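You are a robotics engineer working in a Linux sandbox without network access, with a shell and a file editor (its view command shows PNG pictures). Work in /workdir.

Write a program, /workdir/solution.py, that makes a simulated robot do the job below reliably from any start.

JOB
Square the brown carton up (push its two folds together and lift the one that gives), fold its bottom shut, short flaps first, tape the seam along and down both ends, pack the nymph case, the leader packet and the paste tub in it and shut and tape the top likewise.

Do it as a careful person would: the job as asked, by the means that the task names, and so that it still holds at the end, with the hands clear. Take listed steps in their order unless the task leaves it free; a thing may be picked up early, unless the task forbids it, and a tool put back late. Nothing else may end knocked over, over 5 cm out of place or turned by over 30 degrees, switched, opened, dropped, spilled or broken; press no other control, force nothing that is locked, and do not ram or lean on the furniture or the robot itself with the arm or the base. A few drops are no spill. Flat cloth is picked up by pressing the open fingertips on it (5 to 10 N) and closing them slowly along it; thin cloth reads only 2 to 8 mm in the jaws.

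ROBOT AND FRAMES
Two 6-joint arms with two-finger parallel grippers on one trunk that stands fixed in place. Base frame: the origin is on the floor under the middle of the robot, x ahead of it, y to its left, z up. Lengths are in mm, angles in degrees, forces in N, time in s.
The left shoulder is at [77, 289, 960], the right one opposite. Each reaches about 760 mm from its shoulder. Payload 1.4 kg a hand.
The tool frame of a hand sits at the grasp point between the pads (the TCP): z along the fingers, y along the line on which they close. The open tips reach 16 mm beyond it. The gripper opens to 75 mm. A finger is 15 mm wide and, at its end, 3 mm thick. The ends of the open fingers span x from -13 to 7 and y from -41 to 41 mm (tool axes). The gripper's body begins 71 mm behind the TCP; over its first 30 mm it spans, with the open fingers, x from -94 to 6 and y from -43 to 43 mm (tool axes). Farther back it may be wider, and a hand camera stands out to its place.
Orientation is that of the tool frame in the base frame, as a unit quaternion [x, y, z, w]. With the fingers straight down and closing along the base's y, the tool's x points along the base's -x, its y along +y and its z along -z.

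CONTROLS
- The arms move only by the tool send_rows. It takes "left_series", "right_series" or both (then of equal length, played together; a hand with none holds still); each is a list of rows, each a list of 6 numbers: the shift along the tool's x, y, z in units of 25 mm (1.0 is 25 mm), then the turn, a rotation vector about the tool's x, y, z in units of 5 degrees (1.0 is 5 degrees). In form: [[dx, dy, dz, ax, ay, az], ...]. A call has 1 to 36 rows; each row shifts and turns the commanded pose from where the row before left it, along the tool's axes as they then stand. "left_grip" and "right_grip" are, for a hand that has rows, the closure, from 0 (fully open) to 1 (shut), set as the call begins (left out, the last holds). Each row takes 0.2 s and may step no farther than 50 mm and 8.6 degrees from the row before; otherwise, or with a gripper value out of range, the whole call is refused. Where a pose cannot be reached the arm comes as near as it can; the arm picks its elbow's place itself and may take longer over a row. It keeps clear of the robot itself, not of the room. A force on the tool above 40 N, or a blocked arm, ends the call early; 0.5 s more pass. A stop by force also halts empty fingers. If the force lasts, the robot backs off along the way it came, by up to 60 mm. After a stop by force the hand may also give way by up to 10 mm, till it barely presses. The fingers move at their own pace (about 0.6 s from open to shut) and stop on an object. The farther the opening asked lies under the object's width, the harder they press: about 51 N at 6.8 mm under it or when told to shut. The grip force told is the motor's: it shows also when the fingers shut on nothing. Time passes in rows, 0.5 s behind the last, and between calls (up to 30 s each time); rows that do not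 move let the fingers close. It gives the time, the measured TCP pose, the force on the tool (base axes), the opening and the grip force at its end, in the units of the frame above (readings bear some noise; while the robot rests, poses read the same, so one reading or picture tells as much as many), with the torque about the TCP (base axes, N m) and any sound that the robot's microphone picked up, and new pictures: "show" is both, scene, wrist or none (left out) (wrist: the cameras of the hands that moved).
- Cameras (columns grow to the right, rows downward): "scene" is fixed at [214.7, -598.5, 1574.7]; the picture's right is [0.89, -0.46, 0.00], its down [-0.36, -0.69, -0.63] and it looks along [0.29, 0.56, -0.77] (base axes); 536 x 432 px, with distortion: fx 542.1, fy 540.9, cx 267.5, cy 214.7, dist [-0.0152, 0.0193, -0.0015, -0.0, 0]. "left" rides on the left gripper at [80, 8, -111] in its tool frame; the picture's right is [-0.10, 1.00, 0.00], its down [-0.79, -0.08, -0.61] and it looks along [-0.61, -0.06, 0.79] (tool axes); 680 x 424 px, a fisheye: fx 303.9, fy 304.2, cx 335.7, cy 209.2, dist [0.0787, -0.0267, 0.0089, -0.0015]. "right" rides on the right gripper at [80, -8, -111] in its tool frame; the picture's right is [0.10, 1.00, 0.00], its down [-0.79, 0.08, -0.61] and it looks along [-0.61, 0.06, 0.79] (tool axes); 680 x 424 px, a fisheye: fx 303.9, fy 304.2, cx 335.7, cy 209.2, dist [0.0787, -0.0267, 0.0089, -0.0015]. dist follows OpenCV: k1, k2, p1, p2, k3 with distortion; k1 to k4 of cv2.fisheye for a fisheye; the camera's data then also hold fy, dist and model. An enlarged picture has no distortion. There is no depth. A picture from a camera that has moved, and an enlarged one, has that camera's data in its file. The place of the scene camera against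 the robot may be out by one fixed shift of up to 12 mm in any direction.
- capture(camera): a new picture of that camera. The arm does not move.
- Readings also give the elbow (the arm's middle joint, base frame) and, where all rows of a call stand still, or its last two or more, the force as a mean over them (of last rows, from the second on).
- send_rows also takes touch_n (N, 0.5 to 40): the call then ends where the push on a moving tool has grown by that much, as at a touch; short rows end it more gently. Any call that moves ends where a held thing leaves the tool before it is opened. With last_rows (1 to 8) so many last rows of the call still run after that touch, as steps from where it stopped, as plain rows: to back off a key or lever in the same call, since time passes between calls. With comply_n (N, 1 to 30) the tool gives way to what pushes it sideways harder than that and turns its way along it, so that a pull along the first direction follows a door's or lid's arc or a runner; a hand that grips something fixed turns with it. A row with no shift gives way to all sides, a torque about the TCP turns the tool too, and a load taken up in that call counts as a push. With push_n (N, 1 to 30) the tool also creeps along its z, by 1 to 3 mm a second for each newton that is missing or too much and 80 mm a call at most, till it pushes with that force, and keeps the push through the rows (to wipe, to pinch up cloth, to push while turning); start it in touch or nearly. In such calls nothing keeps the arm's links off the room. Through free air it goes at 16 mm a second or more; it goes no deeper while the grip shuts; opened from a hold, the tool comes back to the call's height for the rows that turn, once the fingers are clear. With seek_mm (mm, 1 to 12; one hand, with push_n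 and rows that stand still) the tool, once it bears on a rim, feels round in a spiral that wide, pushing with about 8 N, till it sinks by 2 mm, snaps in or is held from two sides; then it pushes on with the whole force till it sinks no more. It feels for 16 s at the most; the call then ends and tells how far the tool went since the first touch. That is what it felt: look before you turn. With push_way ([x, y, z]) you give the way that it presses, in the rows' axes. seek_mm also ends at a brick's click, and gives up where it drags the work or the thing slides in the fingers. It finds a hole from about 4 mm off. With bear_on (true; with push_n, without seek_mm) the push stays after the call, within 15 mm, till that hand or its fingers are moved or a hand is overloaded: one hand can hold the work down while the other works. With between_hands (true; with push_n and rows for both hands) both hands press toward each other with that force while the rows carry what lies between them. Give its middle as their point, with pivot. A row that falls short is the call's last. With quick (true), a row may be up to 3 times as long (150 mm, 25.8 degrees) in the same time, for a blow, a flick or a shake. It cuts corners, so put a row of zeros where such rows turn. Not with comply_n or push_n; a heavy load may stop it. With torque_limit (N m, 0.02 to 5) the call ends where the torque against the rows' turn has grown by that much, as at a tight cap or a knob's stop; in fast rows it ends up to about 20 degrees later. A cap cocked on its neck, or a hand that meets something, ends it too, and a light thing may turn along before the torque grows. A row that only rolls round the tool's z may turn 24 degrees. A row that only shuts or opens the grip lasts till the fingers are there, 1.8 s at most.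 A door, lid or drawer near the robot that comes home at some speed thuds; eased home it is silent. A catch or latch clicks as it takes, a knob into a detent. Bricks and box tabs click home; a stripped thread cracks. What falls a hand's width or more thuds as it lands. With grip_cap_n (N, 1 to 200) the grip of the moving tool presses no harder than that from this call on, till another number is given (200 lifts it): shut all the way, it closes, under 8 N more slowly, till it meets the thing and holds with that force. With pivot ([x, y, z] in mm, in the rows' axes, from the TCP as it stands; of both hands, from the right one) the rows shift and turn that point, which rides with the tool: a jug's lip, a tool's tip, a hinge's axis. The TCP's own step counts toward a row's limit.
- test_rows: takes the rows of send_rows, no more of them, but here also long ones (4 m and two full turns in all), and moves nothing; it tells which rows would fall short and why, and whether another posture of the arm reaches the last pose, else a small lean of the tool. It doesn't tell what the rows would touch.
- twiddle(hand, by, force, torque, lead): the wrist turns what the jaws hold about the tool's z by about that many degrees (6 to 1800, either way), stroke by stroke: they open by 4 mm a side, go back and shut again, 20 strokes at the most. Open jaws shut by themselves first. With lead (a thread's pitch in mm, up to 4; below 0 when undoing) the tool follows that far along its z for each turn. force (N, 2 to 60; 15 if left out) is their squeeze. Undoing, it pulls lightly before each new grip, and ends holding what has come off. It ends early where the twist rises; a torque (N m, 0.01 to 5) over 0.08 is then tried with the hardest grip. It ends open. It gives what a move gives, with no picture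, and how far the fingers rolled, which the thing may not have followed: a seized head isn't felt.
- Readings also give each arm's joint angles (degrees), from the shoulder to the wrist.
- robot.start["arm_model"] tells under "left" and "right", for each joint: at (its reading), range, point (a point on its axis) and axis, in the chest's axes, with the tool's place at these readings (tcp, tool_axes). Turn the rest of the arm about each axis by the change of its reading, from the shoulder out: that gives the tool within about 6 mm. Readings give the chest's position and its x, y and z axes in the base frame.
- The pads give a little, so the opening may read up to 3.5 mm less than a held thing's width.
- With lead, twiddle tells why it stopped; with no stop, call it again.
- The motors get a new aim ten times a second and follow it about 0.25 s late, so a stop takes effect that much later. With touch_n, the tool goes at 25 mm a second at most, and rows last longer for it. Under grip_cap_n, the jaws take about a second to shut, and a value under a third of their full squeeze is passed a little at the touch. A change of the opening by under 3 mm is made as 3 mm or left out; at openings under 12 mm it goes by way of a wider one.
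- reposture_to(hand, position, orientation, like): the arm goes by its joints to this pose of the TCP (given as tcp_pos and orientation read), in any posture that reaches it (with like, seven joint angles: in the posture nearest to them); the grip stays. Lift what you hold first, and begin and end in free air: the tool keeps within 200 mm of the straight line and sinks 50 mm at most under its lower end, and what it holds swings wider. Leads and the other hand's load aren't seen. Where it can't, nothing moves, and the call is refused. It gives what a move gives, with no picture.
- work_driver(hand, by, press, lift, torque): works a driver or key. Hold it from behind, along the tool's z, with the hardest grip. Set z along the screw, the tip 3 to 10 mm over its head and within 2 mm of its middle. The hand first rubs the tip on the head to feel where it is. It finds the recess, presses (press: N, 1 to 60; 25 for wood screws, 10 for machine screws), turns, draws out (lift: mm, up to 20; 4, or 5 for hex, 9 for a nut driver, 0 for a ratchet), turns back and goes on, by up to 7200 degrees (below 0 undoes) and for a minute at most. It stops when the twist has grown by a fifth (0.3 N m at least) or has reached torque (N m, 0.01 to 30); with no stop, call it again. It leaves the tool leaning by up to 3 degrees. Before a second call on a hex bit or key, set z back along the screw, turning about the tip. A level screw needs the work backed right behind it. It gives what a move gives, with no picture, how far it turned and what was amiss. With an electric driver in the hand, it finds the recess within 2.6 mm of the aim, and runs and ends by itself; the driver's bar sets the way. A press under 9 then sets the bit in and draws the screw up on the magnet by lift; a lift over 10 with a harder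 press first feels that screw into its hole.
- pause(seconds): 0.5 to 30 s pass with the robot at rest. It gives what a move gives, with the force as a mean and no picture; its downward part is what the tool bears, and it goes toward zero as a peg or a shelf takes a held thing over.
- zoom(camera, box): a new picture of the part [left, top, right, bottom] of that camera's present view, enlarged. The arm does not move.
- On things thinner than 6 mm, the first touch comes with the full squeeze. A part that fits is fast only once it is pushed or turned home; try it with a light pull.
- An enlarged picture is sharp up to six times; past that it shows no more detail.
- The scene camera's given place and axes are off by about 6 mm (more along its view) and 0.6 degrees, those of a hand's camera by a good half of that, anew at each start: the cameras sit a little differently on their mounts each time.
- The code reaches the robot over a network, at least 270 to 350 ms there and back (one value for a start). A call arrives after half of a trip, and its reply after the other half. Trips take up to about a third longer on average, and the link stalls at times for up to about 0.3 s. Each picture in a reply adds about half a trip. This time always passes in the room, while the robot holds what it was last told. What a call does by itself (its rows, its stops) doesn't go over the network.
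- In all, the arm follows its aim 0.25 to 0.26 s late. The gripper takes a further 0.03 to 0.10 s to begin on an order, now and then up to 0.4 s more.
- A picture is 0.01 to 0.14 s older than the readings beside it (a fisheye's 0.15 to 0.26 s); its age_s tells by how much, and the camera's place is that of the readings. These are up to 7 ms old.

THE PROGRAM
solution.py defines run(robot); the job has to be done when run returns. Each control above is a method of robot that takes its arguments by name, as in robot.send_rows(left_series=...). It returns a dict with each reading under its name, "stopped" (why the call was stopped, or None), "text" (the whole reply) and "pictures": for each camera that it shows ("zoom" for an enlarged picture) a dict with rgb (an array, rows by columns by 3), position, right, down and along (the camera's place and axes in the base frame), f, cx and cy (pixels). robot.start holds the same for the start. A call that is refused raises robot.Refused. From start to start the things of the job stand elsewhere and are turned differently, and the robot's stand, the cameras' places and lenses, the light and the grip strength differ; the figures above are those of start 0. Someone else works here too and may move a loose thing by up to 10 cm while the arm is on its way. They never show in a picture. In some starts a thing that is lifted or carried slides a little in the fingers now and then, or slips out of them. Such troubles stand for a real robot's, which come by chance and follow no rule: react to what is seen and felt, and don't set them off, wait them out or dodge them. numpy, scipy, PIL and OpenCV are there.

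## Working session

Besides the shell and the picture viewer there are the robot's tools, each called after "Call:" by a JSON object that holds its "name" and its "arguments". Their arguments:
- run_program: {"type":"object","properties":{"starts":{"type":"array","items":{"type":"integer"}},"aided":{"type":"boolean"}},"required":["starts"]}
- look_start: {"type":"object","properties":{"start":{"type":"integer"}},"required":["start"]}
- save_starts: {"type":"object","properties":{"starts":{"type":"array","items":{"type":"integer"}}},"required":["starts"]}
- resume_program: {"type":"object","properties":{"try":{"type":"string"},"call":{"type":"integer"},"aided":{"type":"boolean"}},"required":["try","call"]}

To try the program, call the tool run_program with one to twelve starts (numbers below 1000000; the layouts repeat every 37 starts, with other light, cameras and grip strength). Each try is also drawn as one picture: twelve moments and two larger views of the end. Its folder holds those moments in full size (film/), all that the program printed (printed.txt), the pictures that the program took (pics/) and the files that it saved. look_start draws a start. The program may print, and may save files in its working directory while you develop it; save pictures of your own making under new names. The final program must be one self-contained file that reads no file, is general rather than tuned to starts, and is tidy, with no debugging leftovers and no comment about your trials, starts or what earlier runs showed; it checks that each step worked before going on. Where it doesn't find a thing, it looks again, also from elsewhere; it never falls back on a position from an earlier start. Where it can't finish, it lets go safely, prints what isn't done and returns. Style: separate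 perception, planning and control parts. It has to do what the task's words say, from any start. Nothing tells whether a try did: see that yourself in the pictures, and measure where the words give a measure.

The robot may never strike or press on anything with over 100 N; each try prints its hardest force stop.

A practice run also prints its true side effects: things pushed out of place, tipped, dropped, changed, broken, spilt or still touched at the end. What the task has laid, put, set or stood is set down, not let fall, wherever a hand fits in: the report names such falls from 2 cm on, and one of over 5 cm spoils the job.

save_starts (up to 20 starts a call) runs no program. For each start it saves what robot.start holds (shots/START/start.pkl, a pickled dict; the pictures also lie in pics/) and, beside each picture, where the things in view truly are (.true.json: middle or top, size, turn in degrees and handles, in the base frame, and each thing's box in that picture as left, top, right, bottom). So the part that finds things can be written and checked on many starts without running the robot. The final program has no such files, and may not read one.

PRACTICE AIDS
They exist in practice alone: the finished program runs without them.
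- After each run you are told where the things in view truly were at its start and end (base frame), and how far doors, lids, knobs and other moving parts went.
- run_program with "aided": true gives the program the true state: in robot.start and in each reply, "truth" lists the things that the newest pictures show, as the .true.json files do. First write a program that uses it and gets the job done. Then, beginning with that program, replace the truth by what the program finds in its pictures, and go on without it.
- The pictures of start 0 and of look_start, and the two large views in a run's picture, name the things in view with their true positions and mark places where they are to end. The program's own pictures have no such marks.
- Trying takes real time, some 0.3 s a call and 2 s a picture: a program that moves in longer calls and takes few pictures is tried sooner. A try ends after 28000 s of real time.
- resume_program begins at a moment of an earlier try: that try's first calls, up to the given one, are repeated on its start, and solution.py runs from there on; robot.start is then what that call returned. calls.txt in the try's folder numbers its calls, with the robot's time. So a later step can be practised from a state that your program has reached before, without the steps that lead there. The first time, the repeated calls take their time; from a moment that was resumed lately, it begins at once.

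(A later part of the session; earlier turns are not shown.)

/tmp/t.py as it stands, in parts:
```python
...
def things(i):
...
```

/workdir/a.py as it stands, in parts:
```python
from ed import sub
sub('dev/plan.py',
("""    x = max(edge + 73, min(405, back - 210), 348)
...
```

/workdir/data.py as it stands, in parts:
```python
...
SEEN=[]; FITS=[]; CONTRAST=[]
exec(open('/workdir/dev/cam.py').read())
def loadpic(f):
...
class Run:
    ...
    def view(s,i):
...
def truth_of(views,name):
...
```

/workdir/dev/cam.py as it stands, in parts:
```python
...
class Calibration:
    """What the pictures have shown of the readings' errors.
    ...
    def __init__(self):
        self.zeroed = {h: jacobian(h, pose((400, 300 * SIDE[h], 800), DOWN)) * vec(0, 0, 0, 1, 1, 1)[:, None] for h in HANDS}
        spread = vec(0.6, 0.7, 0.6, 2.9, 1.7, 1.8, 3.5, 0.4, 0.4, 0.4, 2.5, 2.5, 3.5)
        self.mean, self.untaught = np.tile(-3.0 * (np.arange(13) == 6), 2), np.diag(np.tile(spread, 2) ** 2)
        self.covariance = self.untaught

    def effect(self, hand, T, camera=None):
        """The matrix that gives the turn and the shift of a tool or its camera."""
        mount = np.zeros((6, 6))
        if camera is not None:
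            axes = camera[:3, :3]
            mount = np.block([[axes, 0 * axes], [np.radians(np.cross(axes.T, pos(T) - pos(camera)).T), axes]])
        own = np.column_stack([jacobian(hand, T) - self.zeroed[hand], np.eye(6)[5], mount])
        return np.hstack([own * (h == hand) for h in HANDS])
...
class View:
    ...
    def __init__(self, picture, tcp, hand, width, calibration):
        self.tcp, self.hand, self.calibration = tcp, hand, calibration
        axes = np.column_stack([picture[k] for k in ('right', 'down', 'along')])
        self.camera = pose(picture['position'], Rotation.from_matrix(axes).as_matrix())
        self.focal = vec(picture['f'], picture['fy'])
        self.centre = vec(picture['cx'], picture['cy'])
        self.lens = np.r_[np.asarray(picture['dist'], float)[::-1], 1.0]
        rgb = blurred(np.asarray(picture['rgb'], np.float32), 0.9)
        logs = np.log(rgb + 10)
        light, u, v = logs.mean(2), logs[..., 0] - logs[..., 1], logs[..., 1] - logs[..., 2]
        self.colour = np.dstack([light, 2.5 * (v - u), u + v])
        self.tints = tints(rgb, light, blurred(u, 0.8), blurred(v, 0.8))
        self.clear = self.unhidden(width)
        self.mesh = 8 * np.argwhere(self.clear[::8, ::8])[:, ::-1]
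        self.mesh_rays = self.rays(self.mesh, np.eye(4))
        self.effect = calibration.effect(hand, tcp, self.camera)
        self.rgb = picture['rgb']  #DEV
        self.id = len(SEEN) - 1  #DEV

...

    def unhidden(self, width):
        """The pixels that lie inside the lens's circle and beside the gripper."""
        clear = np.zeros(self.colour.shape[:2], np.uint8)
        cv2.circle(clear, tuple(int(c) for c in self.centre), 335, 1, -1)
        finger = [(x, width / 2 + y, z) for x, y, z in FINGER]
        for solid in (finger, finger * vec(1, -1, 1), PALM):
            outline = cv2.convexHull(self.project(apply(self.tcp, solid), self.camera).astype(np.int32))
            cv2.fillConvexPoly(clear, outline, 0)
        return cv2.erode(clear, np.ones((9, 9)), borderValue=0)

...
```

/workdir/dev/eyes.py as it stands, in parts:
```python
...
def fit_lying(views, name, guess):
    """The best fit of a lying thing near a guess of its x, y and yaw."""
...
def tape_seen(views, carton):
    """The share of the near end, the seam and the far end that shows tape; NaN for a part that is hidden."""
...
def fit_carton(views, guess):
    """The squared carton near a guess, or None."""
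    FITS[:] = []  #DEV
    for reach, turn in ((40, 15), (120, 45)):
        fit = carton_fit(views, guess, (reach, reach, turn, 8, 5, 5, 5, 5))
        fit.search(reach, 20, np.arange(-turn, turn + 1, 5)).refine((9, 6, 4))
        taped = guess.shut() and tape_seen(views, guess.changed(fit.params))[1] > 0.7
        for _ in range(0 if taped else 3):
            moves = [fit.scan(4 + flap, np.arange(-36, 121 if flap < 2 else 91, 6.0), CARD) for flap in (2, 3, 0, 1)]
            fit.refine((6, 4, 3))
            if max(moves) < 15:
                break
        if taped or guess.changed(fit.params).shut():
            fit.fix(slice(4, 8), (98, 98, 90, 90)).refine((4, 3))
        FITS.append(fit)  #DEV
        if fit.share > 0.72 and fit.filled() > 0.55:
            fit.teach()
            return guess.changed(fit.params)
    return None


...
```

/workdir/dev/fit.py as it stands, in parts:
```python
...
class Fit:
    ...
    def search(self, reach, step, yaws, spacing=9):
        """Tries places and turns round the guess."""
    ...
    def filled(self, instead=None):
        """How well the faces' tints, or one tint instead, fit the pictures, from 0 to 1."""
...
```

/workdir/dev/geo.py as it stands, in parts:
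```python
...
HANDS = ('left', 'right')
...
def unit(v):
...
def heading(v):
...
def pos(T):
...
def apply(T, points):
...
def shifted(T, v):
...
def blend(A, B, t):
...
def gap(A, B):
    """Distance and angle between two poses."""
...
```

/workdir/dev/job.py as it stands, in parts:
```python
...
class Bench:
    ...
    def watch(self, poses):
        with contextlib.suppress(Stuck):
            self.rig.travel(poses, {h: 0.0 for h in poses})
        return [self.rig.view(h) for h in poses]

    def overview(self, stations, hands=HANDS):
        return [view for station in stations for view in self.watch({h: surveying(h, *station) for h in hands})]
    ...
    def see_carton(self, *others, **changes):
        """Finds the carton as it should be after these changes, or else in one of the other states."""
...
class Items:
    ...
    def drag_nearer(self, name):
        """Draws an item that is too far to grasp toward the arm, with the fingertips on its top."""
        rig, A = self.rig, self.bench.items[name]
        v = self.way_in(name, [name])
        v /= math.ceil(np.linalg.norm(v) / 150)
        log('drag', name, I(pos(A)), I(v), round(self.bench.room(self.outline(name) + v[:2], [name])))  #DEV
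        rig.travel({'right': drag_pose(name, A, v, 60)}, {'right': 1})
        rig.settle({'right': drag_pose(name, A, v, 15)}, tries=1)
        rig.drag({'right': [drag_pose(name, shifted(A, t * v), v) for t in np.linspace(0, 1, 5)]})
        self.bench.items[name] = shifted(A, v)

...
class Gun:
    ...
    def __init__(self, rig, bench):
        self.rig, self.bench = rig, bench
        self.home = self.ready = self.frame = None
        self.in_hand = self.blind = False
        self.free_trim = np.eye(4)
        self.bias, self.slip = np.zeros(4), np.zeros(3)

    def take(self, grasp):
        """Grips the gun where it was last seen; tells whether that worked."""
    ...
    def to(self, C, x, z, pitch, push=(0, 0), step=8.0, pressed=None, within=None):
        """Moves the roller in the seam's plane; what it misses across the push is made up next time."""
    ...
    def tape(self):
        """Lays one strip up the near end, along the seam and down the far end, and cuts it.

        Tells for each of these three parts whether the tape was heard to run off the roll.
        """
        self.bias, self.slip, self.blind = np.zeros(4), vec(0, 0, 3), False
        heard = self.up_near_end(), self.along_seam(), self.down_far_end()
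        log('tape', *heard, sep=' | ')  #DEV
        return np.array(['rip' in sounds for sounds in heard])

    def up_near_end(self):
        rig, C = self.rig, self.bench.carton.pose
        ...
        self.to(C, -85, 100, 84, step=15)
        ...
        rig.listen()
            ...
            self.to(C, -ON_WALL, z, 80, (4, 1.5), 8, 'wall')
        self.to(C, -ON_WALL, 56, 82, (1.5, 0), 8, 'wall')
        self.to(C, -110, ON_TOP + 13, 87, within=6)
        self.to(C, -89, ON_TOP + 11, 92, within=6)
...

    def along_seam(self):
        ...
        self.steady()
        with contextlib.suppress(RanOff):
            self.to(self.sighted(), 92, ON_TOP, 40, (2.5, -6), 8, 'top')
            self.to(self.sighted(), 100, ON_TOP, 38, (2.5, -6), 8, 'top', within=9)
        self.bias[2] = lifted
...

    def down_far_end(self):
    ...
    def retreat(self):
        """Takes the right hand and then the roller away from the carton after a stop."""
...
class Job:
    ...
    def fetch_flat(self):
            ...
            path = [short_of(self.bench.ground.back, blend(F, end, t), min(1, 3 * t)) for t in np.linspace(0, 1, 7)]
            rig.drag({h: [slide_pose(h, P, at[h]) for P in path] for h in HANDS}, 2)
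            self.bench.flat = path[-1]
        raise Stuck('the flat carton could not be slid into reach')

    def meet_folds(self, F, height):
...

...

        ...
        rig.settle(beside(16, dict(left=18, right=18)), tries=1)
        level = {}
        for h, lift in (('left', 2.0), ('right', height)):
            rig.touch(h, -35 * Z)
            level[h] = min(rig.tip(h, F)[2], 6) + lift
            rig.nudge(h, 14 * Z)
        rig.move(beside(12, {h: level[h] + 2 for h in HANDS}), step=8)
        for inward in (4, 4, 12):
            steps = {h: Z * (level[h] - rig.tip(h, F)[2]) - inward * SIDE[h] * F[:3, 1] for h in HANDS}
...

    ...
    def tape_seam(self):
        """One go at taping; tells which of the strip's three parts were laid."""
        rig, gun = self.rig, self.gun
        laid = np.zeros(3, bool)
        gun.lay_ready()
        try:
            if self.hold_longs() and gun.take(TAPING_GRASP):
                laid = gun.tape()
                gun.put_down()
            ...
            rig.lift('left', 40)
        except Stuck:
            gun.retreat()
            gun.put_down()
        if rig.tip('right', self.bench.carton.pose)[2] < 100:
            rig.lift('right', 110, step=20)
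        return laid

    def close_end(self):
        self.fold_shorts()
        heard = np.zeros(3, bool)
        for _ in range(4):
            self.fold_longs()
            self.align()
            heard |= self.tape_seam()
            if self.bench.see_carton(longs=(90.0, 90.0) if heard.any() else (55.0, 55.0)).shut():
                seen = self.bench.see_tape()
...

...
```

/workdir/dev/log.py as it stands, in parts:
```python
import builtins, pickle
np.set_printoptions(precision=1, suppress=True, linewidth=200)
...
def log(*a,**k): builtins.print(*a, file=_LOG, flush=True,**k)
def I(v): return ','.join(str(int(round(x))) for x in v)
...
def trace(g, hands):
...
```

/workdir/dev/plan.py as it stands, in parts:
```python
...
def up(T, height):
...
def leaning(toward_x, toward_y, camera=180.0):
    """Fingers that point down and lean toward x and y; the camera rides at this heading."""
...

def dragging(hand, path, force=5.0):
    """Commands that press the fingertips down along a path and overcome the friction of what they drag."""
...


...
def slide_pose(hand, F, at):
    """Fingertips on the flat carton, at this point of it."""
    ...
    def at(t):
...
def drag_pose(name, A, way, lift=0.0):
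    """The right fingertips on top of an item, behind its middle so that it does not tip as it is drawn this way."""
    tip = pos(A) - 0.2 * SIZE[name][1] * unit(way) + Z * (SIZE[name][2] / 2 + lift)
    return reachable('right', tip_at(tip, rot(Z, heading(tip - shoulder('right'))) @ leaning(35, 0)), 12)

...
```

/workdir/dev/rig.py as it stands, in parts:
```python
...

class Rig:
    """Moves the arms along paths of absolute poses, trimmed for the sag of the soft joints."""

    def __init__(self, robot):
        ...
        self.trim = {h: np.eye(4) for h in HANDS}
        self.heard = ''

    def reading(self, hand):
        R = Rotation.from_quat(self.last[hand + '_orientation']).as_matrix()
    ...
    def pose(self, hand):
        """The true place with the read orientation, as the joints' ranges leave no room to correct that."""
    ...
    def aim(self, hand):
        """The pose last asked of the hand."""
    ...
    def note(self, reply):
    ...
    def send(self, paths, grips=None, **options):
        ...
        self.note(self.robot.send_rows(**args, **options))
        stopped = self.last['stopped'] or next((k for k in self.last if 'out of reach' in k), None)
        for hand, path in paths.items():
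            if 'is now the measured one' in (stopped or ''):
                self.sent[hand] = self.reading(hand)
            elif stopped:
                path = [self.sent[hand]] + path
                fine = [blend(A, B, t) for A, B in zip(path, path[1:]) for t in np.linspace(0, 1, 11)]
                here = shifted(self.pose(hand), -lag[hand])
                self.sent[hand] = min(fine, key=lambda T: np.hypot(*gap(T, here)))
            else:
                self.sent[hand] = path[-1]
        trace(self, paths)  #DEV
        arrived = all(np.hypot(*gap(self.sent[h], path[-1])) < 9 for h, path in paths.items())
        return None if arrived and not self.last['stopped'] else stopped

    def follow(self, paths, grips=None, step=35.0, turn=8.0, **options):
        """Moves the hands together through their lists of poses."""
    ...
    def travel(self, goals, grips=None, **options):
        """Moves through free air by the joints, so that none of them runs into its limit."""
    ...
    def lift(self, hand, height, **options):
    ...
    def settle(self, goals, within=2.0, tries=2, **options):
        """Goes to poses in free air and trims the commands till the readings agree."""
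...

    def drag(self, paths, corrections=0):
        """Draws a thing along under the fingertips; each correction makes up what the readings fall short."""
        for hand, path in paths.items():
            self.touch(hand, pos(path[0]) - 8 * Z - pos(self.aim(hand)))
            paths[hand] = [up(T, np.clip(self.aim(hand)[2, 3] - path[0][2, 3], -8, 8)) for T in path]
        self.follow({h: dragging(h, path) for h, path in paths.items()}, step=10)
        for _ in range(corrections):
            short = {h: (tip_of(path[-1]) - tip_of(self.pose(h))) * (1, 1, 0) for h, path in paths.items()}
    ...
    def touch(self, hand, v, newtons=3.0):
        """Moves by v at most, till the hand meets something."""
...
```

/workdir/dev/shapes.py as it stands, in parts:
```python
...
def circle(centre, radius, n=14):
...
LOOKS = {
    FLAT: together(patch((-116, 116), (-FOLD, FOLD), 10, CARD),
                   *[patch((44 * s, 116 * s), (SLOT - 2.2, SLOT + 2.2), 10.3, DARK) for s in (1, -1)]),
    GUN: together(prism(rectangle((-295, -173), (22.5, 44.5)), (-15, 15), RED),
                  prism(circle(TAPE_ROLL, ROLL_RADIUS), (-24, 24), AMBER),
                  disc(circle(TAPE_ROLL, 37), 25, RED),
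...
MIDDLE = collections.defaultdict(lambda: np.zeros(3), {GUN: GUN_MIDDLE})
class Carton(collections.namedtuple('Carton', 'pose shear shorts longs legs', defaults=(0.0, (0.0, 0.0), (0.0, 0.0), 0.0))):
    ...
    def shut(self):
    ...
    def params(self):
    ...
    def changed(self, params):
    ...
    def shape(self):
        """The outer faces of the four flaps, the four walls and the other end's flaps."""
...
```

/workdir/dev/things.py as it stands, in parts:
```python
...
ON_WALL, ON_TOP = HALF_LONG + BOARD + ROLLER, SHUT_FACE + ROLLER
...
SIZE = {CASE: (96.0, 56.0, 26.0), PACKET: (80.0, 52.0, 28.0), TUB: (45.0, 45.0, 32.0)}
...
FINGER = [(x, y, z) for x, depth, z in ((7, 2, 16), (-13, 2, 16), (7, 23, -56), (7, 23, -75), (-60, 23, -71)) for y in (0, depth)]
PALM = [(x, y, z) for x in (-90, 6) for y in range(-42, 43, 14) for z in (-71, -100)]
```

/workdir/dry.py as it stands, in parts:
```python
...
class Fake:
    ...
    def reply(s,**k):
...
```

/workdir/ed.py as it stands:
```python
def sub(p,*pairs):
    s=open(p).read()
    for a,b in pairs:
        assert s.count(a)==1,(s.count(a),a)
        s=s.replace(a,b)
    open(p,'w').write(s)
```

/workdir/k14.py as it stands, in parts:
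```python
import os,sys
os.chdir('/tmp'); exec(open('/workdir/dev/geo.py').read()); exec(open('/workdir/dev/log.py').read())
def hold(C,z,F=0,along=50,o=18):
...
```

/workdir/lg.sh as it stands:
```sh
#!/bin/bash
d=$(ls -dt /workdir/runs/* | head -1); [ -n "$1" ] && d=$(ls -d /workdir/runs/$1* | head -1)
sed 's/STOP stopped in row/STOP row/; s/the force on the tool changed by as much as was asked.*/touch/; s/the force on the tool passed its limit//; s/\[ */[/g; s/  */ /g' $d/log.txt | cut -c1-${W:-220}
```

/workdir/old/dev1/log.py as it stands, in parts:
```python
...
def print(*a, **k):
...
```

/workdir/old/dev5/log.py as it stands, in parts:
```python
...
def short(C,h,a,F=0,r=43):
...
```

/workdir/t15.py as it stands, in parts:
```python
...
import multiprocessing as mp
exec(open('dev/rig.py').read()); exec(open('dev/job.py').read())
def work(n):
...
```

```bash
cd /workdir; export OMP_NUM_THREADS=1; cat dev/base.py | head -20; cat mk.sh; head -12 dev/geo.py; cat > e1.py <<'E'
from ed import sub
sub('dev/cam.py',
("""        self.covariance = self.untaught

""","""        self.covariance = self.untaught
        self.casts = {h: [] for h in HANDS}

    def cast(self, hand, grey):
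        \"\"\"A camera's colour cast, from this and all earlier readings of what is known to be grey.\"\"\"
        self.casts[hand].append(grey - GRIPPER_HUE)
        return np.mean(self.casts[hand], axis=0)

"""),
("""        logs = np.log(rgb + 10)
        light, u, v = logs.mean(2), logs[..., 0] - logs[..., 1], logs[..., 1] - logs[..., 2]
        self.colour""","""        self.clear, gripper = self.unhidden(width)
        logs = np.log(rgb + 10)
        hue = logs[..., :2] - logs[..., 1:]
        light, (u, v) = logs.mean(2), np.moveaxis(hue - calibration.cast(hand, np.median(hue[gripper], axis=0)), 2, 0)
        self.colour"""),
("""        self.clear = self.unhidden(width)
""",""),
("""        \"\"\"The pixels that lie inside the lens's circle and beside the gripper.\"\"\"
        clear = np.zeros(self.colour.shape[:2], np.uint8)
        cv2.circle(clear, tuple(int(c) for c in self.centre), 335, 1, -1)
""","""        \"\"\"Of the pixels inside the lens's circle, those that lie beside the gripper and those that lie on it.\"\"\"
        lit = cv2.circle(np.zeros(size, np.uint8), tuple(int(c) for c in self.centre), 335, 1, -1)
        clear = lit.copy()
"""),
("def unhidden(self, width):","def unhidden(self, size, width):"),
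("self.unhidden(width)","self.unhidden(rgb.shape[:2], width)"),
("return cv2.erode(clear, np.ones((9, 9)), borderValue=0)","return cv2.erode(clear, np.ones((9, 9)), borderValue=0), cv2.erode(lit - clear, np.ones((15, 15))) > 0"),
)
sub('dev/things.py',("PALM = [","GRIPPER_HUE = np.float32((-0.015, -0.015))\nPALM = ["))
E
python3 e1.py; cat > t19.py <<'E'
from data import *
seen=set(); k=int(sys.argv[1]); n=0
for run in sorted(glob.glob('runs/0[5-8]*'))[::-1]:
    key=run.split('_')[-1]
    if key in seen: continue
    try: R=Run(run.split('/')[-1])
    except Exception as e: continue
    if len(R.meta)<6 or R.meta[0][2]!=0: continue
    seen.add(key); n+=1
    if n%2!=k: continue
    s=key
    for wb in (0,1):
        R.cal=Calibration()
        if not wb: R.cal.cast=lambda h,g: 0*g
        vs=[R.view(i) for i in range(6)]
        if wb: s+=' |'+' '.join(I(100*np.mean(R.cal.casts[h],0)) for h in HANDS)+'|'
        for name in LOOKS:
            T=truth_of(vs,name)
            if T is None: s+=' -'; continue
            f=fit_lying(vs,name,(*apply(T,MIDDLE[name])[:2],heading(T[:3,0]))); s+=f' {f.filled():.2f}'
    print(s,flush=True)
E
(python3 t19.py 0 > t7.out 2>&1 & python3 t19.py 1 > t9.out 2>&1; wait); cat t7.out t9.out
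```

```text
import math
import numpy as np
import cv2
from scipy.spatial.transform import Rotation
np.set_printoptions(precision=1, suppress=True, linewidth=200)

X, Y, Z = np.eye(3)
def vec(*a): return np.array(a, float)
def unit(v):
    v = np.asarray(v, float); return v / np.linalg.norm(v)
def rot(axis, deg): return Rotation.from_rotvec(unit(axis) * math.radians(deg)).as_matrix()
def rotvec(R): return np.degrees(Rotation.from_matrix(R).as_rotvec())
def from_rotvec(v): return Rotation.from_rotvec(np.radians(v)).as_matrix()
def frame(z, x):
    z = unit(z); x = np.asarray(x, float); x = unit(x - z * (x @ z))
    return np.column_stack([x, np.cross(z, x), z])
DOWN = frame(-Z, -X)
LIMITS = np.array([[-148, 173], [-88, 118], [2, 175], [-88, 88], [2, 178], [-118, 118]], float)
SIDE = {'left': 1.0, 'right': -1.0}

#!/bin/bash
cd /workdir; for f in "$@"; do cat dev/$f.py; echo; done > solution.py; python3 -m py_compile solution.py
import collections
import contextlib
import math

import cv2
import numpy as np
from scipy.linalg import block_diag
from scipy.spatial.transform import Rotation

# ---------------------------------------------------------------- geometry
# Poses are 4 x 4 matrices; lengths are in mm and angles in degrees.

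start7 0.97 0.61 0.75 0.83 0.95 |1,1 5,1| 0.98 0.61 0.70 0.82 0.97
start4 0.98 0.65 0.81 0.38 0.98 |6,7 8,7| 0.98 0.64 0.78 0.84 0.98
start19 0.73 0.66 0.66 0.94 0.88 |1,0 -3,-6| 0.88 0.66 0.70 0.93 0.89
start1 0.93 0.61 0.73 0.90 0.80 |4,2 -1,-4| 0.97 0.62 0.74 0.80 0.82
start54 0.98 0.77 0.84 0.88 0.97 |3,6 2,0| 0.98 0.74 0.83 0.91 0.98
start10 0.98 0.68 0.67 0.89 0.99 |2,3 -8,-5| 0.92 0.66 0.79 0.84 0.99
start18 0.96 0.71 0.72 0.92 0.97 |0,1 -3,-2| 0.94 0.70 0.75 0.87 0.96
start0 0.97 0.74 0.76 0.88 0.95 |4,5 0,-1| 0.97 0.74 0.76 0.86 0.95
start71 0.96 0.90 0.00 0.92 0.79 |3,3 -1,-1| 0.96 0.90 0.00 0.91 0.78
start59 0.98 0.62 0.61 0.72 0.85 |0,3 -1,-3| 0.96 0.63 0.65 0.76 0.85
start37 0.97 0.86 0.80 0.91 0.98 |1,3 -3,-2| 0.97 0.85 0.82 0.89 0.98
start11 0.98 0.89 0.70 0.98 0.88 |-3,2 -6,-5| 0.95 0.86 0.76 0.96 0.83
start55 0.98 0.75 0.80 0.82 0.97 |6,7 0,4| 0.97 0.74 0.81 0.92 0.97
start40 0.97 0.70 0.80 0.75 0.98 |12,10 2,4| 0.98 0.71 0.74 0.92 0.99
start3 0.81 0.65 0.70 0.85 0.94 |7,4 0,-2| 0.96 0.67 0.68 0.91 0.96
start17 0.79 0.69 0.81 0.92 0.97 |6,3 -3,-3| 0.94 0.71 0.82 0.91 0.96
start34 0.95 0.65 0.72 0.84 0.82 |1,1 -2,-4| 0.95 0.65 0.74 0.81 0.82
```

```bash
cd /workdir; export OMP_NUM_THREADS=1; cat > e1.py <<'E'
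from ed import sub
sub('dev/cam.py',("self.casts[hand].append(grey - GRIPPER_HUE)","self.casts[hand].append(grey)"))
sub('dev/things.py',("GRIPPER_HUE = np.float32((-0.015, -0.015))\n",""))
sub('dev/geo.py',("import math\n","import math\nimport re\n"))
sub('dev/rig.py',
("""        self.heard = ''

    def reading""","""        self.unsure = set()
        self.heard = ''

    def reading"""),
("""        stopped = self.last['stopped'] or next((k for k in self.last if 'out of reach' in k), None)
        for hand, path in paths.items():
            if 'is now the measured one' in (stopped or ''):
                self.sent[hand] = self.reading(hand)
            elif stopped:
                path = [self.sent[hand]] + path
                fine = [blend(A, B, t) for A, B in zip(path, path[1:]) for t in np.linspace(0, 1, 11)]
                here = shifted(self.pose(hand), -lag[hand])
                self.sent[hand] = min(fine, key=lambda T: np.hypot(*gap(T, here)))
            else:
                self.sent[hand] = path[-1]
        trace(self, paths)  #DEV
        arrived = all(np.hypot(*gap(self.sent[h], path[-1])) < 9 for h, path in paths.items())
        return None if arrived and not self.last['stopped'] else stopped
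""","""        stopped, short = self.last['stopped'], shortfalls(self.last)
        for hand, path in paths.items():
            path = [self.sent[hand]] + path
            if 'is now the measured one' in (stopped or ''):
                self.sent[hand] = self.reading(hand)
            elif stopped:
                fine = [blend(A, B, t) for A, B in zip(path, path[1:]) for t in np.linspace(0, 1, 11)]
                here = shifted(self.pose(hand), -lag[hand])
                self.sent[hand] = min(fine, key=lambda T: np.hypot(*gap(T, here)))
            elif short:
                row, missing = short.get(hand, (max(short.values())[0], 0))
                self.sent[hand] = blend(path[row], path[row - 1], min(1, missing / np.hypot(*gap(*path[row - 1:row + 1])).clip(0.1)))
            else:
                self.sent[hand] = path[-1]
        self.unsure.update(paths if stopped or short else ())
        trace(self, paths)  #DEV
        arrived = all(np.hypot(*gap(self.sent[h], path[-1])) < 9 for h, path in paths.items())
        return stopped or (None if arrived else 'out of reach')

    def anchor(self, hand):
        \"\"\"After a stop the command is only estimated; a move to an absolute pose in free air makes it known again.\"\"\"
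        if hand not in self.unsure:
            return
        T = self.aim(hand)
        with contextlib.suppress(self.robot.Refused):
            self.note(self.robot.reposture_to(hand=hand, position=pos(T).tolist(), like=list(self.last[hand + '_joint angles']),
                                              orientation=Rotation.from_matrix(T[:3, :3]).as_quat().tolist()))
            self.sent[hand] = self.reading(hand) if self.last['stopped'] else T
            self.trim[hand] = pose(pos(self.sent[hand]) - pos(self.pose(hand)))
            self.unsure.remove(hand)
            trace(self, [hand])  #DEV
"""),
("""class Rig:
""","""def shortfalls(reply):
    \"\"\"For each hand that could not follow: the row at which the call ended, and how much of it is missing.\"\"\"
    found = {key.split()[0]: re.search(r'row (\\d+).*?short by ([\\d.]+) mm and ([\\d.]+)', str(value))
             for key, value in reply.items() if 'out of reach' in key}
    return {hand: (int(m[1]), np.hypot(float(m[2]), float(m[3]))) for hand, m in found.items() if m}


class Rig:
"""),
("""    def drag(self, paths, corrections=0):
        \"\"\"Draws a thing along under the fingertips; each correction makes up what the readings fall short.\"\"\"
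        for hand, path in paths.items():
            self.touch(hand, pos(path[0]) - 8 * Z - pos(self.aim(hand)))
            paths[hand] = [up(T, np.clip(self.aim(hand)[2, 3] - path[0][2, 3], -8, 8)) for T in path]
        self.follow({h: dragging(h, path) for h, path in paths.items()}, step=10)
""","""    def drag(self, paths, force, corrections=0):
        \"\"\"Draws a thing along under the fingertips; each correction makes up what the readings fall short.\"\"\"
        self.follow({h: dragging(h, path, force) for h, path in paths.items()}, step=10)
"""),
)
sub('dev/plan.py',
("def dragging(hand, path, force=5.0):","def dragging(hand, path, force):"),
("pos(A) - 0.2 * SIZE[name][1] * unit(way)","pos(A) - 6 * unit(way)"),
("@ leaning(35, 0)), 12)","@ leaning(30, 0)), 4)"),
)
sub('dev/job.py',
("""            self.rig.travel(poses, {h: 0.0 for h in poses})
""","""            self.rig.travel(poses, {h: 0.0 for h in poses})
            for hand in poses:
                self.rig.anchor(hand)
"""),
("""        rig.settle({'right': drag_pose(name, A, v, 15)}, tries=1)
        rig.drag({'right': [drag_pose(name, shifted(A, t * v), v) for t in np.linspace(0, 1, 5)]})
""","""        rig.settle({'right': drag_pose(name, A, v, 15)})
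        rig.drag({'right': [drag_pose(name, shifted(A, t * v), v) for t in np.linspace(0, 1, 7)]}, 7)
"""),
("""            rig.drag({h: [slide_pose(h, P, at[h]) for P in path] for h in HANDS}, 2)
""","""            level = {}
            for h in HANDS:
                first = slide_pose(h, path[0], at[h])
                rig.touch(h, pos(first) - 8 * Z - pos(rig.aim(h)))
                level[h] = np.clip(rig.aim(h)[2, 3] - first[2, 3], -8, 8)
            rig.drag({h: [up(slide_pose(h, P, at[h]), level[h]) for P in path] for h in HANDS}, 5, corrections=2)
"""),
("""        self.bias, self.slip = np.zeros(4), np.zeros(3)

""","""        self.bias, self.slip, self.laid = np.zeros(4), np.zeros(3), np.zeros(3, bool)

"""),
("""        Tells for each of these three parts whether the tape was heard to run off the roll.""","""        Notes for each of these three parts whether the tape was heard to run off the roll."""),
("""        heard = self.up_near_end(), self.along_seam(), self.down_far_end()
        log('tape', *heard, sep=' | ')  #DEV
        return np.array(['rip' in sounds for sounds in heard])
""","""        for k, part in enumerate((self.up_near_end, self.along_seam, self.down_far_end)):
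            self.laid[k] |= 'rip' in part()
        log('tape', self.laid)  #DEV
"""),
("""        self.to(C, -ON_WALL, 56, 82, (1.5, 0), 8, 'wall')
""","""        with contextlib.suppress(RanOff):
            self.to(C, -ON_WALL, 56, 82, (1.5, 0), 8, 'wall')
"""),
("""        \"\"\"One go at taping; tells which of the strip's three parts were laid.\"\"\"
        rig, gun = self.rig, self.gun
        laid = np.zeros(3, bool)
""","""        \"\"\"One go at taping.\"\"\"
        rig, gun = self.rig, self.gun
"""),
("laid = gun.tape()","gun.tape()"),
("""        except Stuck:
            gun.retreat()""","""        except Stuck:
            log('! tape', traceback.format_exc()[-400:].replace('\\n', ' '))  #DEV
            gun.retreat()"""),
("""            rig.lift('right', 110, step=20)
        return laid
""","""            rig.lift('right', 110, step=20)
"""),
("        heard = np.zeros(3, bool)\n        for _ in range(4):","        heard = self.gun.laid = np.zeros(3, bool)\n        for _ in range(4):"),
("            heard |= self.tape_seam()\n            if self.bench.see_carton(longs=(90.0, 90.0) if heard.any() else","            self.tape_seam()\n            if self.bench.see_carton(longs=(90.0, 90.0) if heard[1] else"),
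)
sub('dev/eyes.py',
("""    FITS[:] = []  #DEV
    for reach, turn in ((40, 15), (120, 45)):""","""    def taped(fit, least):
        return min(fit.params[6:8]) > least and tape_seen(views, guess.changed(fit.params))[1] > 0.7

    FITS[:] = []  #DEV
    for reach, turn in ((40, 15), (120, 45)):"""),
("""        taped = guess.shut() and tape_seen(views, guess.changed(fit.params))[1] > 0.7
        for _ in range(0 if taped else 3):""","""        for _ in range(0 if taped(fit, 78) else 3):"""),
("if taped or guess.changed(fit.params).shut():","if guess.changed(fit.params).shut() or taped(fit, 62):"),
)
sub('dev/log.py',("import builtins, pickle","import builtins, pickle, traceback"))
E
python3 e1.py; cat dev/spy.py | cut -c1-250; for s in 11 19; do W=170 ./lg.sh 087_start$s | sed -n '/== 4/,$p' | grep -E 'fit_carton|fold_long ' | head -22| cut -c1-130; done
```

```text
import time as _time
def _fits(): return ' '.join(f'[{f.score:.0f} {f.share:.2f} {f.filled():.2f}]' for f in FITS)
def _rec(fn,views,args,res): dump('call',fn,[v.id for v in views],args,tuple(res) if isinstance(res,tuple) else res)
_find,_fit_carton,_follow,_tape_seen,_Ground=find,fit_carton,follow_carton,tape_seen,Ground
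def find(views,name,guess=None):
    T=_find(views,name,guess); _rec('find',views,(name,guess),T); e=''
    t=merged(views).get('red tape gun' if name==GUN else name)
    tr=true_flat(views) if name==FLAT else None if t is None else placed(*t['centre'],t['yaw'])@pose(-MIDDLE[name])
    if tr is not None and T is not None:
        d=apply(T,MIDDLE[name])-apply(tr,MIDDLE[name]); dy=0 if name==TUB else wrap(heading(T[:3,0])-heading(tr[:3,0]),180 if name in SIZE else 360)
        e=f'err {I(d[:2])} {dy:.0f}'+(' !BAD' if np.hypot(*d[:2])>15 or abs(dy)>8 else '')
    log('  > find',f'v{views[0].id}',name[:6],show(T)+('!' if T is None else ''),e,_fits()); return T
def _carton(fn,views,guess,K):
    _rec(fn,views,(tuple(guess),),K); e=''
    T=true_carton(views,guess)
    if T is not None and K is None: e='true '+show(T)
    elif T is not None:
        d=pos(K.pose)-pos(T.pose); dy=rotvec(K.pose@inv(T.pose)); df=K.params()[3:]-T.params()[3:]
        if min(T.longs)>75: df[1:3]=0
        e=f'err {I(d[:2])} {dy[2]:.0f} f{I(df)}'+(' !BAD' if np.hypot(*d[:2])>14 or abs(dy[2])>5 or np.abs(df).max()>12 else '')
    log('  >',fn,f'v{views[0].id}',show(K)+('!' if K is None else ''),e,_fits())
def fit_carton(views,guess):
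    K=_fit_carton(views,guess); _carton('fit_carton',views,guess,K); return K
def follow_carton(view,guess):
    K,f=_follow(view,guess); _carton('follow',[view],guess,K); return K,f
def tape_seen(views,carton):
    CONTRAST[:]=[]; s=_tape_seen(views,carton)
    if len(views)>2: _rec('tape_seen',views,(tuple(carton),),s); log('tape seen',np.round(s*100),[None if c is None else I(100*c) for c in CONTRAST])
    return s
class Ground(_Ground):
    def __init__(s,views,loose):
        super().__init__(views,loose); _rec('Ground',views,(loose,),None); log('tape ground',s.edge,s.back,I(views[0].calibration.mean[:7]),I(views[0].calibration.mean[13:20]))
def spy_roller(g,C,U,seen):
    fits=_fits(); dump('call','roller',[len(SEEN)-1],(C,U),seen); e=''
    t=SEEN[-1].get('red tape gun')
    if t is None and 'truth' in g.robot.start:
        r=g.robot.capture(camera='left'); dump('skip'); t={t['name']:t for t in r.get('truth',[])}.get('red tape gun')
    if t is not None:
        a=unit(apply(U,(-235.5,33.5,0))-apply(U,GUN_MIDDLE)); b=unit(vec(*t['handles'][0])-vec(*t['centre']))
        R=from_rotvec(np.degrees(np.cross(a,b)))@U[:3,:3]; e='true '+I(apply(inv(C),vec(*t['centre'])-R@GUN_MIDDLE))
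    log('  > roller pred',I(apply(inv(C),pos(U))),'seen','-' if seen is None else I(apply(inv(C),seen)),e,fits)
 > fit_carton v30 424,31,846 yaw53 sh7 S41,1 L-14,0 err 7,21 5 f-14,10,1,10,3 !BAD [620 0.72 0.90] [611 0.72 0.88]
 > fit_carton v32 438,24,846 yaw43 sh6 S33,42 L-23,-2 err -2,-2 -1 f0,3,2,0,4 [992 0.92 0.96]
 > fit_carton v34 407,33,846 yaw34 sh12 S33,41 L-21,-5 err -2,-4 -0 f1,3,2,1,1 [1030 0.92 0.95]
 > fit_carton v36 408,27,846 yaw30 sh5 S105,104 L-23,-5 err -2,-3 -1 f2,2,0,0,1 [979 0.90 0.96]
#502 fold_long l 376,291,999 d2,12,-7 r1,0,-1 F1,0,1 w0 m17 r 458,-79,994 d-2,4,-1 r1,1,0 F0,0,2 w0 m39 
#504 fold_long l 353,196,901 d-6,7,-1 r-1,1,-1 F0,1,1 w0 m50 
#506 fold_long l 337,115,877 d-8,6,0 r-1,1,-1 F2,0,0 w0 m44 
#507 fold_long l 346,109,877 d1,0,0 r0,-1,0 F-2,0,0 w0 m45 
#509 fold_long l 353,94,877 d0,0,1 r0,-1,0 F-1,2,1 w0 m48 
#510 fold_long r 458,-80,981 d-1,3,0 r1,1,0 F0,0,1 w0 m42 
#511 fold_long r 461,-82,982 d1,2,0 r1,0,0 F-3,-1,0 w0 m42 
#514 fold_long r 430,-32,951 d14,-2,12 r-1,-4,0 F-1,-4,9 w0 m42 
#516 fold_long l 392,284,997 d17,5,-9 r1,-2,2 F-1,-1,0 w0 m19 
#519 fold_long r 442,-41,905 d7,3,6 r0,-4,1 F-2,0,7 w0 m33 
#527 fold_long r 445,-44,989 d2,4,-9 r0,0,1 F0,1,-2 w0 m17 
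 > fit_carton v38 417,20,846 yaw30 sh3 S102,101 L-21,52 err 1,-3 -0 f0,6,5,1,1 [888 0.86 0.96]
#538 fold_long l 301,389,1033 d21,9,-2 r0,-1,0 F2,1,2 w0 m10 r 356,152,1000 d-6,-1,-4 r-1,0,2 F-2,-3,0 w0 m26 
#539 fold_long r 356,151,957 d-7,-3,-9 r-1,0,1 F2,3,0 w0 m31 
#540 fold_long r 366,159,972 d3,5,6 r2,-1,0 F-3,-4,-2 w0 m30 
#544 fold_long r 409,75,953 d11,11,17 r4,-2,0 F2,2,5 w0 m34 
#547 fold_long r 409,52,903 d6,8,19 r4,-3,1 F-2,-1,12 w0 m29 
#555 fold_long r 424,62,995 d9,1,2 r1,-2,-1 F0,1,-2 w0 m29 
 > fit_carton v54 455,10,846 yaw43 sh4 S30,-5 L-8,-1 err 2,14 -0 f-13,9,-5,10,1 !BAD [775 0.83 0.73]
 > fit_carton v56 465,-2,846 yaw40 sh5 S24,31 L-14,-4 err -3,-1 0 f0,3,-9,4,0 [1025 0.93 0.80]
 > fit_carton v58 449,19,846 yaw29 sh11 S23,42 L-17,-5 err -4,-5 0 f1,2,2,1,1 [993 0.92 0.80]
 > fit_carton v60 447,10,846 yaw29 sh4 S104,100 L-18,-4 err -3,-6 0 f1,3,3,0,0 [1024 0.93 0.83]
#772 fold_long l 420,274,994 d3,11,-13 r1,0,-1 F-1,0,0 w0 m13 r 493,-91,996 d-2,10,1 r1,0,0 F-2,-2,-2 w0 m34 
#773 fold_long l 398,175,898 d-4,2,-4 r-1,1,-1 F0,0,2 w0 m50 
#775 fold_long l 383,97,872 d-3,4,-4 r0,0,-1 F0,1,1 w0 m55 
#776 fold_long l 386,94,873 d0,1,-4 r0,0,0 F-1,1,0 w0 m56 
#777 fold_long l 394,79,876 d0,1,-1 r0,0,0 F-2,1,0 w0 m57 
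#778 fold_long r 495,-93,985 d-1,8,3 r1,0,0 F0,2,0 w0 m37 
#780 fold_long r 497,-99,980 d2,2,-2 r0,0,0 F3,4,1 w0 m38 
#783 fold_long r 470,-56,953 d16,-8,15 r-1,-5,0 F1,-2,9 w0 m39 
#785 fold_long l 429,270,996 d13,7,-11 r1,-1,2 F-2,0,0 w0 m14 
#788 fold_long r 481,-62,906 d9,1,8 r1,-2,1 F-2,-1,5 w0 m30 
#796 fold_long r 488,-61,1000 d7,5,2 r1,-1,1 F-2,-4,-1 w0 m13 
 > fit_carton v62 455,-7,846 yaw30 sh3 S105,96 L-16,48 err -2,-5 0 f1,3,4,2,-1 [990 0.96 0.82]
 > fit_carton v64 448,18,846 yaw26 sh3 S104,96 L-16,48 err -2,-6 0 f1,3,4,1,0 [948 0.94 0.83]
#830 fold_long l 295,389,1025 d15,9,-10 r0,-1,0 F2,1,0 w0 m7 r 398,145,993 d-7,-2,-17 r-1,-1,2 F-3,-4,-1 w0 m20 
#831 fold_long r 396,143,949 d-8,-4,-23 r-2,0,0 F4,5,0 w0 m31 
#832 fold_long r 411,154,977 d6,6,6 r2,-2,0 F-1,-1,0 w0 m30 
#836 fold_long r 439,81,956 d9,20,23 r6,-3,1 F0,4,8 w0 m32 
#839 fold_long r 437,75,950 d4,33,71 r16,-6,7 F-9,3,25 w0 m25 
```

```bash
cd /workdir; export OMP_NUM_THREADS=1; sed -n '/^def forward/,/^def loaded/p' dev/geo.py; for r in runs/087_start{1,11,19,37,59,7} runs/086_start{37,40,54,55,59}; do echo -n "$(basename $r): "; grep -E '> fit_carton|^==' $r/log.txt | sed -n '/== 2/,/== 5/p' | python3 -c "
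import sys,re
for l in list(sys.stdin)[:12]:
    if l.startswith('=='): print('|',end=' '); continue
    m=re.search(r'sh(\S+) S(\S+),(\S+) L(\S+),(\S+) err.* f(\S+)',l)
    if m:
        e=[int(x) for x in m[6].split(',')]; print('sh%d S%d,%d L%d;'%tuple(int(m[i+1])-e[i] for i in range(4)),end=' ')
print()"; done
```

```text
def forward(hand, q):
    """Tool pose for these joint angles, and the joints' centres from shoulder to wrist."""
    s = SIDE[hand]
    R = rot(Z, -s * q[0])
    points = [shoulder(hand) + R @ vec(20, 0, 0)]
    for angle, link in ((q[1], (0, 0, 264)), (q[2] - 90, (245, 0, 60)), (q[3], (74, 0, 0))):
        R = R @ rot(Y, angle)
        points.append(points[-1] + R @ vec(*link))
    R = R @ rot(Z, s * (q[4] - 90)) @ rot(X, -s * q[5]) @ frame(X, -Z)
    return pose(points[-1] - R @ WRIST, R), points


def jacobian(hand, T):
    """How the tool turns and shifts for each degree of each joint."""
    q, _ = joints(hand, T)
    here, *moved = (forward(hand, q + 0.01 * d)[0] for d in np.vstack([np.zeros(6), np.eye(6)]))
    return np.column_stack([np.r_[rotvec(M @ inv(here)), pos(M) - pos(here)] for M in moved]) / 0.01


def loaded(hand, T, pushes):
087_start1: | sh13 S0,0 L1; | | sh17 S20,0 L-15; sh6 S20,38 L-14; sh12 S20,37 L-15; sh3 S105,105 L-14; sh2 S102,93 L-14; sh3 S101,93 L0; sh2 S101,93 L0; sh3 S101,93 L49; 
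087_start11: | sh17 S0,1 L0; | | sh21 S31,0 L-24; sh6 S30,40 L-23; sh11 S30,39 L-22; sh3 S103,104 L-23; sh3 S96,96 L-22; sh3 S96,96 L-47; sh3 S96,96 L-101; 
087_start19: | sh14 S0,0 L1; | | sh17 S21,0 L-18; sh5 S21,40 L-18; sh10 S21,40 L-18; sh3 S101,97 L-18; sh2 S102,92 L-18; sh2 S101,92 L-17; sh2 S101,92 L-13; sh2 S102,92 L-13; 
087_start37: | sh9 S0,0 L1; | | sh3 S40,0 L-2; sh3 S40,38 L-1; sh3 S99,99 L-1; sh2 S98,91 L-1; sh3 S99,90 L-2; sh2 S99,91 L47; sh3 S98,98 L90; sh3 S120,114 L90; 
087_start59: | sh23 S0,0 L1; | | sh17 S23,0 L-14; sh4 S23,40 L-14; sh10 S23,40 L-14; sh2 S103,102 L-13; sh3 S99,96 L-14; sh3 S100,95 L-4; sh3 S100,95 L-5; sh3 S100,95 L47; 
087_start7: | sh13 S0,0 L1; | | sh4 S37,0 L-1; sh4 S38,39 L-2; sh2 S101,101 L-2; sh3 S99,95 L-1; sh2 S99,94 L47; sh3 S99,95 L46; sh3 S98,98 L91; sh2 S98,98 L91; 
086_start37: | sh8 S0,0 L1; | | sh3 S40,0 L-2; sh3 S41,38 L-1; sh3 S99,96 L-1; sh3 S98,91 L-1; sh3 S99,90 L-1; sh2 S98,90 L47; sh2 S98,98 L88; sh3 S98,98 L91; 
086_start40: | sh16 S0,0 L1; | | sh4 S37,0 L-2; sh5 S37,30 L-2; sh3 S99,101 L-1; sh3 S90,100 L-2; sh3 S90,100 L-2; sh2 S90,100 L47; sh3 S90,100 L47; sh2 S98,98 L90; 
086_start54: | sh12 S0,0 L1; | | sh4 S38,0 L-1; sh5 S37,36 L-1; sh3 S103,104 L-2; sh3 S97,96 L-1; sh3 S97,96 L48; sh3 S97,96 L48; sh3 S98,98 L90; sh3 S98,98 L91; 
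086_start55: | sh19 S0,0 L0; | | sh4 S37,0 L-1; sh4 S37,34 L-2; sh3 S100,101 L-2; sh3 S91,100 L-2; sh1 S91,99 L46; sh3 S91,100 L46; sh2 S98,98 L90; sh3 S98,98 L90; 
086_start59: | sh23 S0,0 L0; | | sh3 S41,0 L-1; sh5 S41,39 L-2; sh6 S41,39 L-1; sh2 S107,107 L-1; sh3 S99,100 L-1; sh2 S100,100 L49; sh2 S99,100 L48; sh3 S98,98 L91; 
```

```bash
cd /workdir; export OMP_NUM_THREADS=1; diff runs/086_start59/solution.py runs/087_start59/solution.py | grep -i -n "short\|start\|ramp\|shear" | cut -c1-200; for r in 086_start59 087_start59 087_start11 087_start19 087_start1 087_start37; do echo $r; W=170 ./lg.sh $r | sed -n '/== 2/,$p' | grep -E 'fit_carton|start_shorts' | head -8| cut -c1-130 | sed 's/ r [0-9]*,-[0-9]*,.*//'; done
```

```text
54:<     T = ramp(C, 1, 16, -42, SHUT_FACE + lift, -20, 10)
57:>     T = ramp(C, 1, 16, -16, SHUT_FACE + lift, -20, 10)
88:>         """Draws a thing along under the fingertips; each correction makes up what the readings fall short."""
179:<         start = rig.listen()
253:<         log('tape', start, '|', near, '|', along, '|', far, '|', rig.heard, pitch)  #DEV
260:<         return vec('rip' in start + near, 'rip' in along and 'snap' not in near + along, 'rip' in far) > 0
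086_start59
 > fit_carton v32 422,37,846 yaw44 sh24 S-1,1 L1,-1 err -1,2 1 f1,-1,1,1,1 [1232 0.97 0.88]
#418 start_shorts l 522,146,1006 d-10,3,1 r-1,0,3 F-4,2,-1 w0 m-2
#419 start_shorts l 523,140,1001 d-11,1,3 r-1,0,3 F-3,2,-2 w0 m-3 !left hand ourow 1 (row 1: joint 6 at its end (1 is at the shoul
#427 start_shorts l 438,94,931 d-7,-3,9 r0,-2,3 F3,-1,4 w0 m5 
#429 start_shorts l 432,91,924 d-7,-4,11 r0,-2,3 F2,-1,3 w0 m6 
#437 start_shorts l 481,111,961 d-9,1,5 r0,-2,4 F-4,1,-1 w0 m1 
#439 start_shorts l 487,114,1011 d-9,2,4 r0,-1,3 F-3,2,-2 w0 m0 
 > fit_carton v38 406,54,846 yaw27 sh3 S43,0 L0,-2 err -1,2 1 f0,2,0,1,1 [1060 0.93 0.92]
087_start59
 > fit_carton v34 420,37,846 yaw44 sh24 S-3,1 L3,-2 err -1,1 1 f1,-3,1,2,1 [1193 0.97 0.88]
#439 start_shorts l 520,145,1009 d-14,6,5 r-1,0,4 F-3,1,-2 w0 m-2
#441 start_shorts l 521,140,999 d-15,5,5 r-1,0,5 F-3,1,-1 w0 m-3 !left hand ourow 1 (row 1: joint 6 at its end (1 is at the should
#449 start_shorts l 442,95,950 d-1,-2,28 r-1,-5,4 F3,3,21 w0 m7 
#450 start_shorts l 439,91,946 d2,-3,33 r-1,-6,4 F4,6,26 w0 m7 
#458 start_shorts l 475,113,964 d-13,4,7 r0,-1,6 F-3,2,-1 w0 m2 
#460 start_shorts l 480,118,1013 d-15,6,6 r0,-1,5 F-3,2,-2 w0 m1 
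 > fit_carton v40 412,44,846 yaw39 sh7 S28,-11 L-4,-6 err -4,18 1 f-10,5,-11,10,-4 !BAD [731 0.81 0.85]
087_start11
 > fit_carton v24 409,32,846 yaw45 sh18 S-1,2 L2,-1 err -3,0 0 f1,-1,1,2,2 [1173 0.97 0.93]
#369 start_shorts l 509,119,1010 d-7,-13,4 r-1,-1,1 F-3,2,-1 w0 m4
#370 start_shorts l 512,119,987 d-5,-12,3 r0,-2,0 F-3,2,-1 w0 m4 
#371 start_shorts l 518,130,984 d0,-1,0 r0,0,0 F-3,1,-2 w0 m2 
#379 start_shorts l 435,87,938 d7,2,23 r3,-4,-2 F-1,8,28 w0 m15 
#387 start_shorts l 476,105,958 d1,-1,2 r0,-1,1 F-2,2,-2 w0 m8 
#389 start_shorts l 481,107,1007 d1,-2,-1 r0,0,0 F-4,2,-1 w0 m7 
 > fit_carton v30 424,31,846 yaw53 sh7 S41,1 L-14,0 err 7,21 5 f-14,10,1,10,3 !BAD [620 0.72 0.90] [611 0.72 0.88]
087_start19
 > fit_carton v48 449,15,846 yaw42 sh15 S0,1 L2,-1 err -3,-4 0 f1,0,1,1,1 [1166 0.97 0.78]
#642 start_shorts l 550,101,1016 d-9,-9,9 r-1,-1,1 F-2,1,-1 w0 m4
#644 start_shorts l 551,99,992 d-9,-11,8 r0,-1,1 F-2,0,1 w0 m4 
#644 start_shorts l 561,112,984 d1,1,-1 r1,0,1 F-5,2,-2 w0 m2 
#653 start_shorts l 482,68,940 d11,3,27 r4,-5,-2 F-2,6,26 w0 m12 
#661 start_shorts l 521,86,958 d2,0,2 r1,-1,1 F-3,1,-2 w0 m7 
#662 start_shorts l 523,88,1007 d-1,0,0 r0,0,0 F-4,2,-2 w0 m6 
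 > fit_carton v54 455,10,846 yaw43 sh4 S30,-5 L-8,-1 err 2,14 -0 f-13,9,-5,10,1 !BAD [775 0.83 0.73]
087_start1
 > fit_carton v15 408,32,846 yaw43 sh14 S0,2 L2,-3 err 0,3 1 f1,0,2,1,2 [990 0.96 0.70]
#279 start_shorts l 526,128,1007 d9,0,0 r-1,-1,1 F-3,2,-2 w0 m3
#280 start_shorts l 531,127,988 d12,-2,4 r0,-2,0 F-2,2,-1 w0 m3 
#281 start_shorts l 519,130,981 d0,2,-3 r1,1,0 F-1,0,-1 w0 m4 
#289 start_shorts l 439,88,941 d9,6,27 r5,-3,-2 F0,6,26 w0 m16 
#297 start_shorts l 479,105,958 d2,2,2 r0,0,1 F-3,2,-1 w0 m10 
#299 start_shorts l 482,107,1007 d0,1,-1 r0,0,0 F-3,2,-2 w0 m9 
 > fit_carton v21 407,30,846 yaw38 sh6 S29,-3 L-3,-7 err 4,18 0 f-11,9,-3,12,-3 !BAD [649 0.76 0.71]
087_start37
 > fit_carton v20 450,15,846 yaw41 sh9 S0,1 L2,-3 err 3,-4 -0 f0,0,1,1,1 [1181 0.98 0.96]
#328 start_shorts l 566,111,1004 d4,2,-4 r-1,-1,2 F-4,1,-1 w0 m7
#329 start_shorts l 557,115,975 d-5,6,-9 r1,1,1 F3,-2,1 w0 m7 
#330 start_shorts l 566,108,985 d4,-2,1 r-1,-1,0 F-3,3,-1 w0 m7 
#338 start_shorts l 487,60,925 d12,-1,12 r0,-3,0 F1,1,4 w0 m17 
#346 start_shorts l 532,84,963 d10,2,7 r0,-4,1 F-2,2,-1 w0 m12 
#348 start_shorts l 538,85,1014 d11,-2,7 r-1,-3,0 F-4,2,-1 w0 m11 
 > fit_carton v26 448,16,846 yaw37 sh3 S42,1 L0,-4 err 2,-4 0 f0,2,1,2,1 [1055 0.94 0.98]
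```

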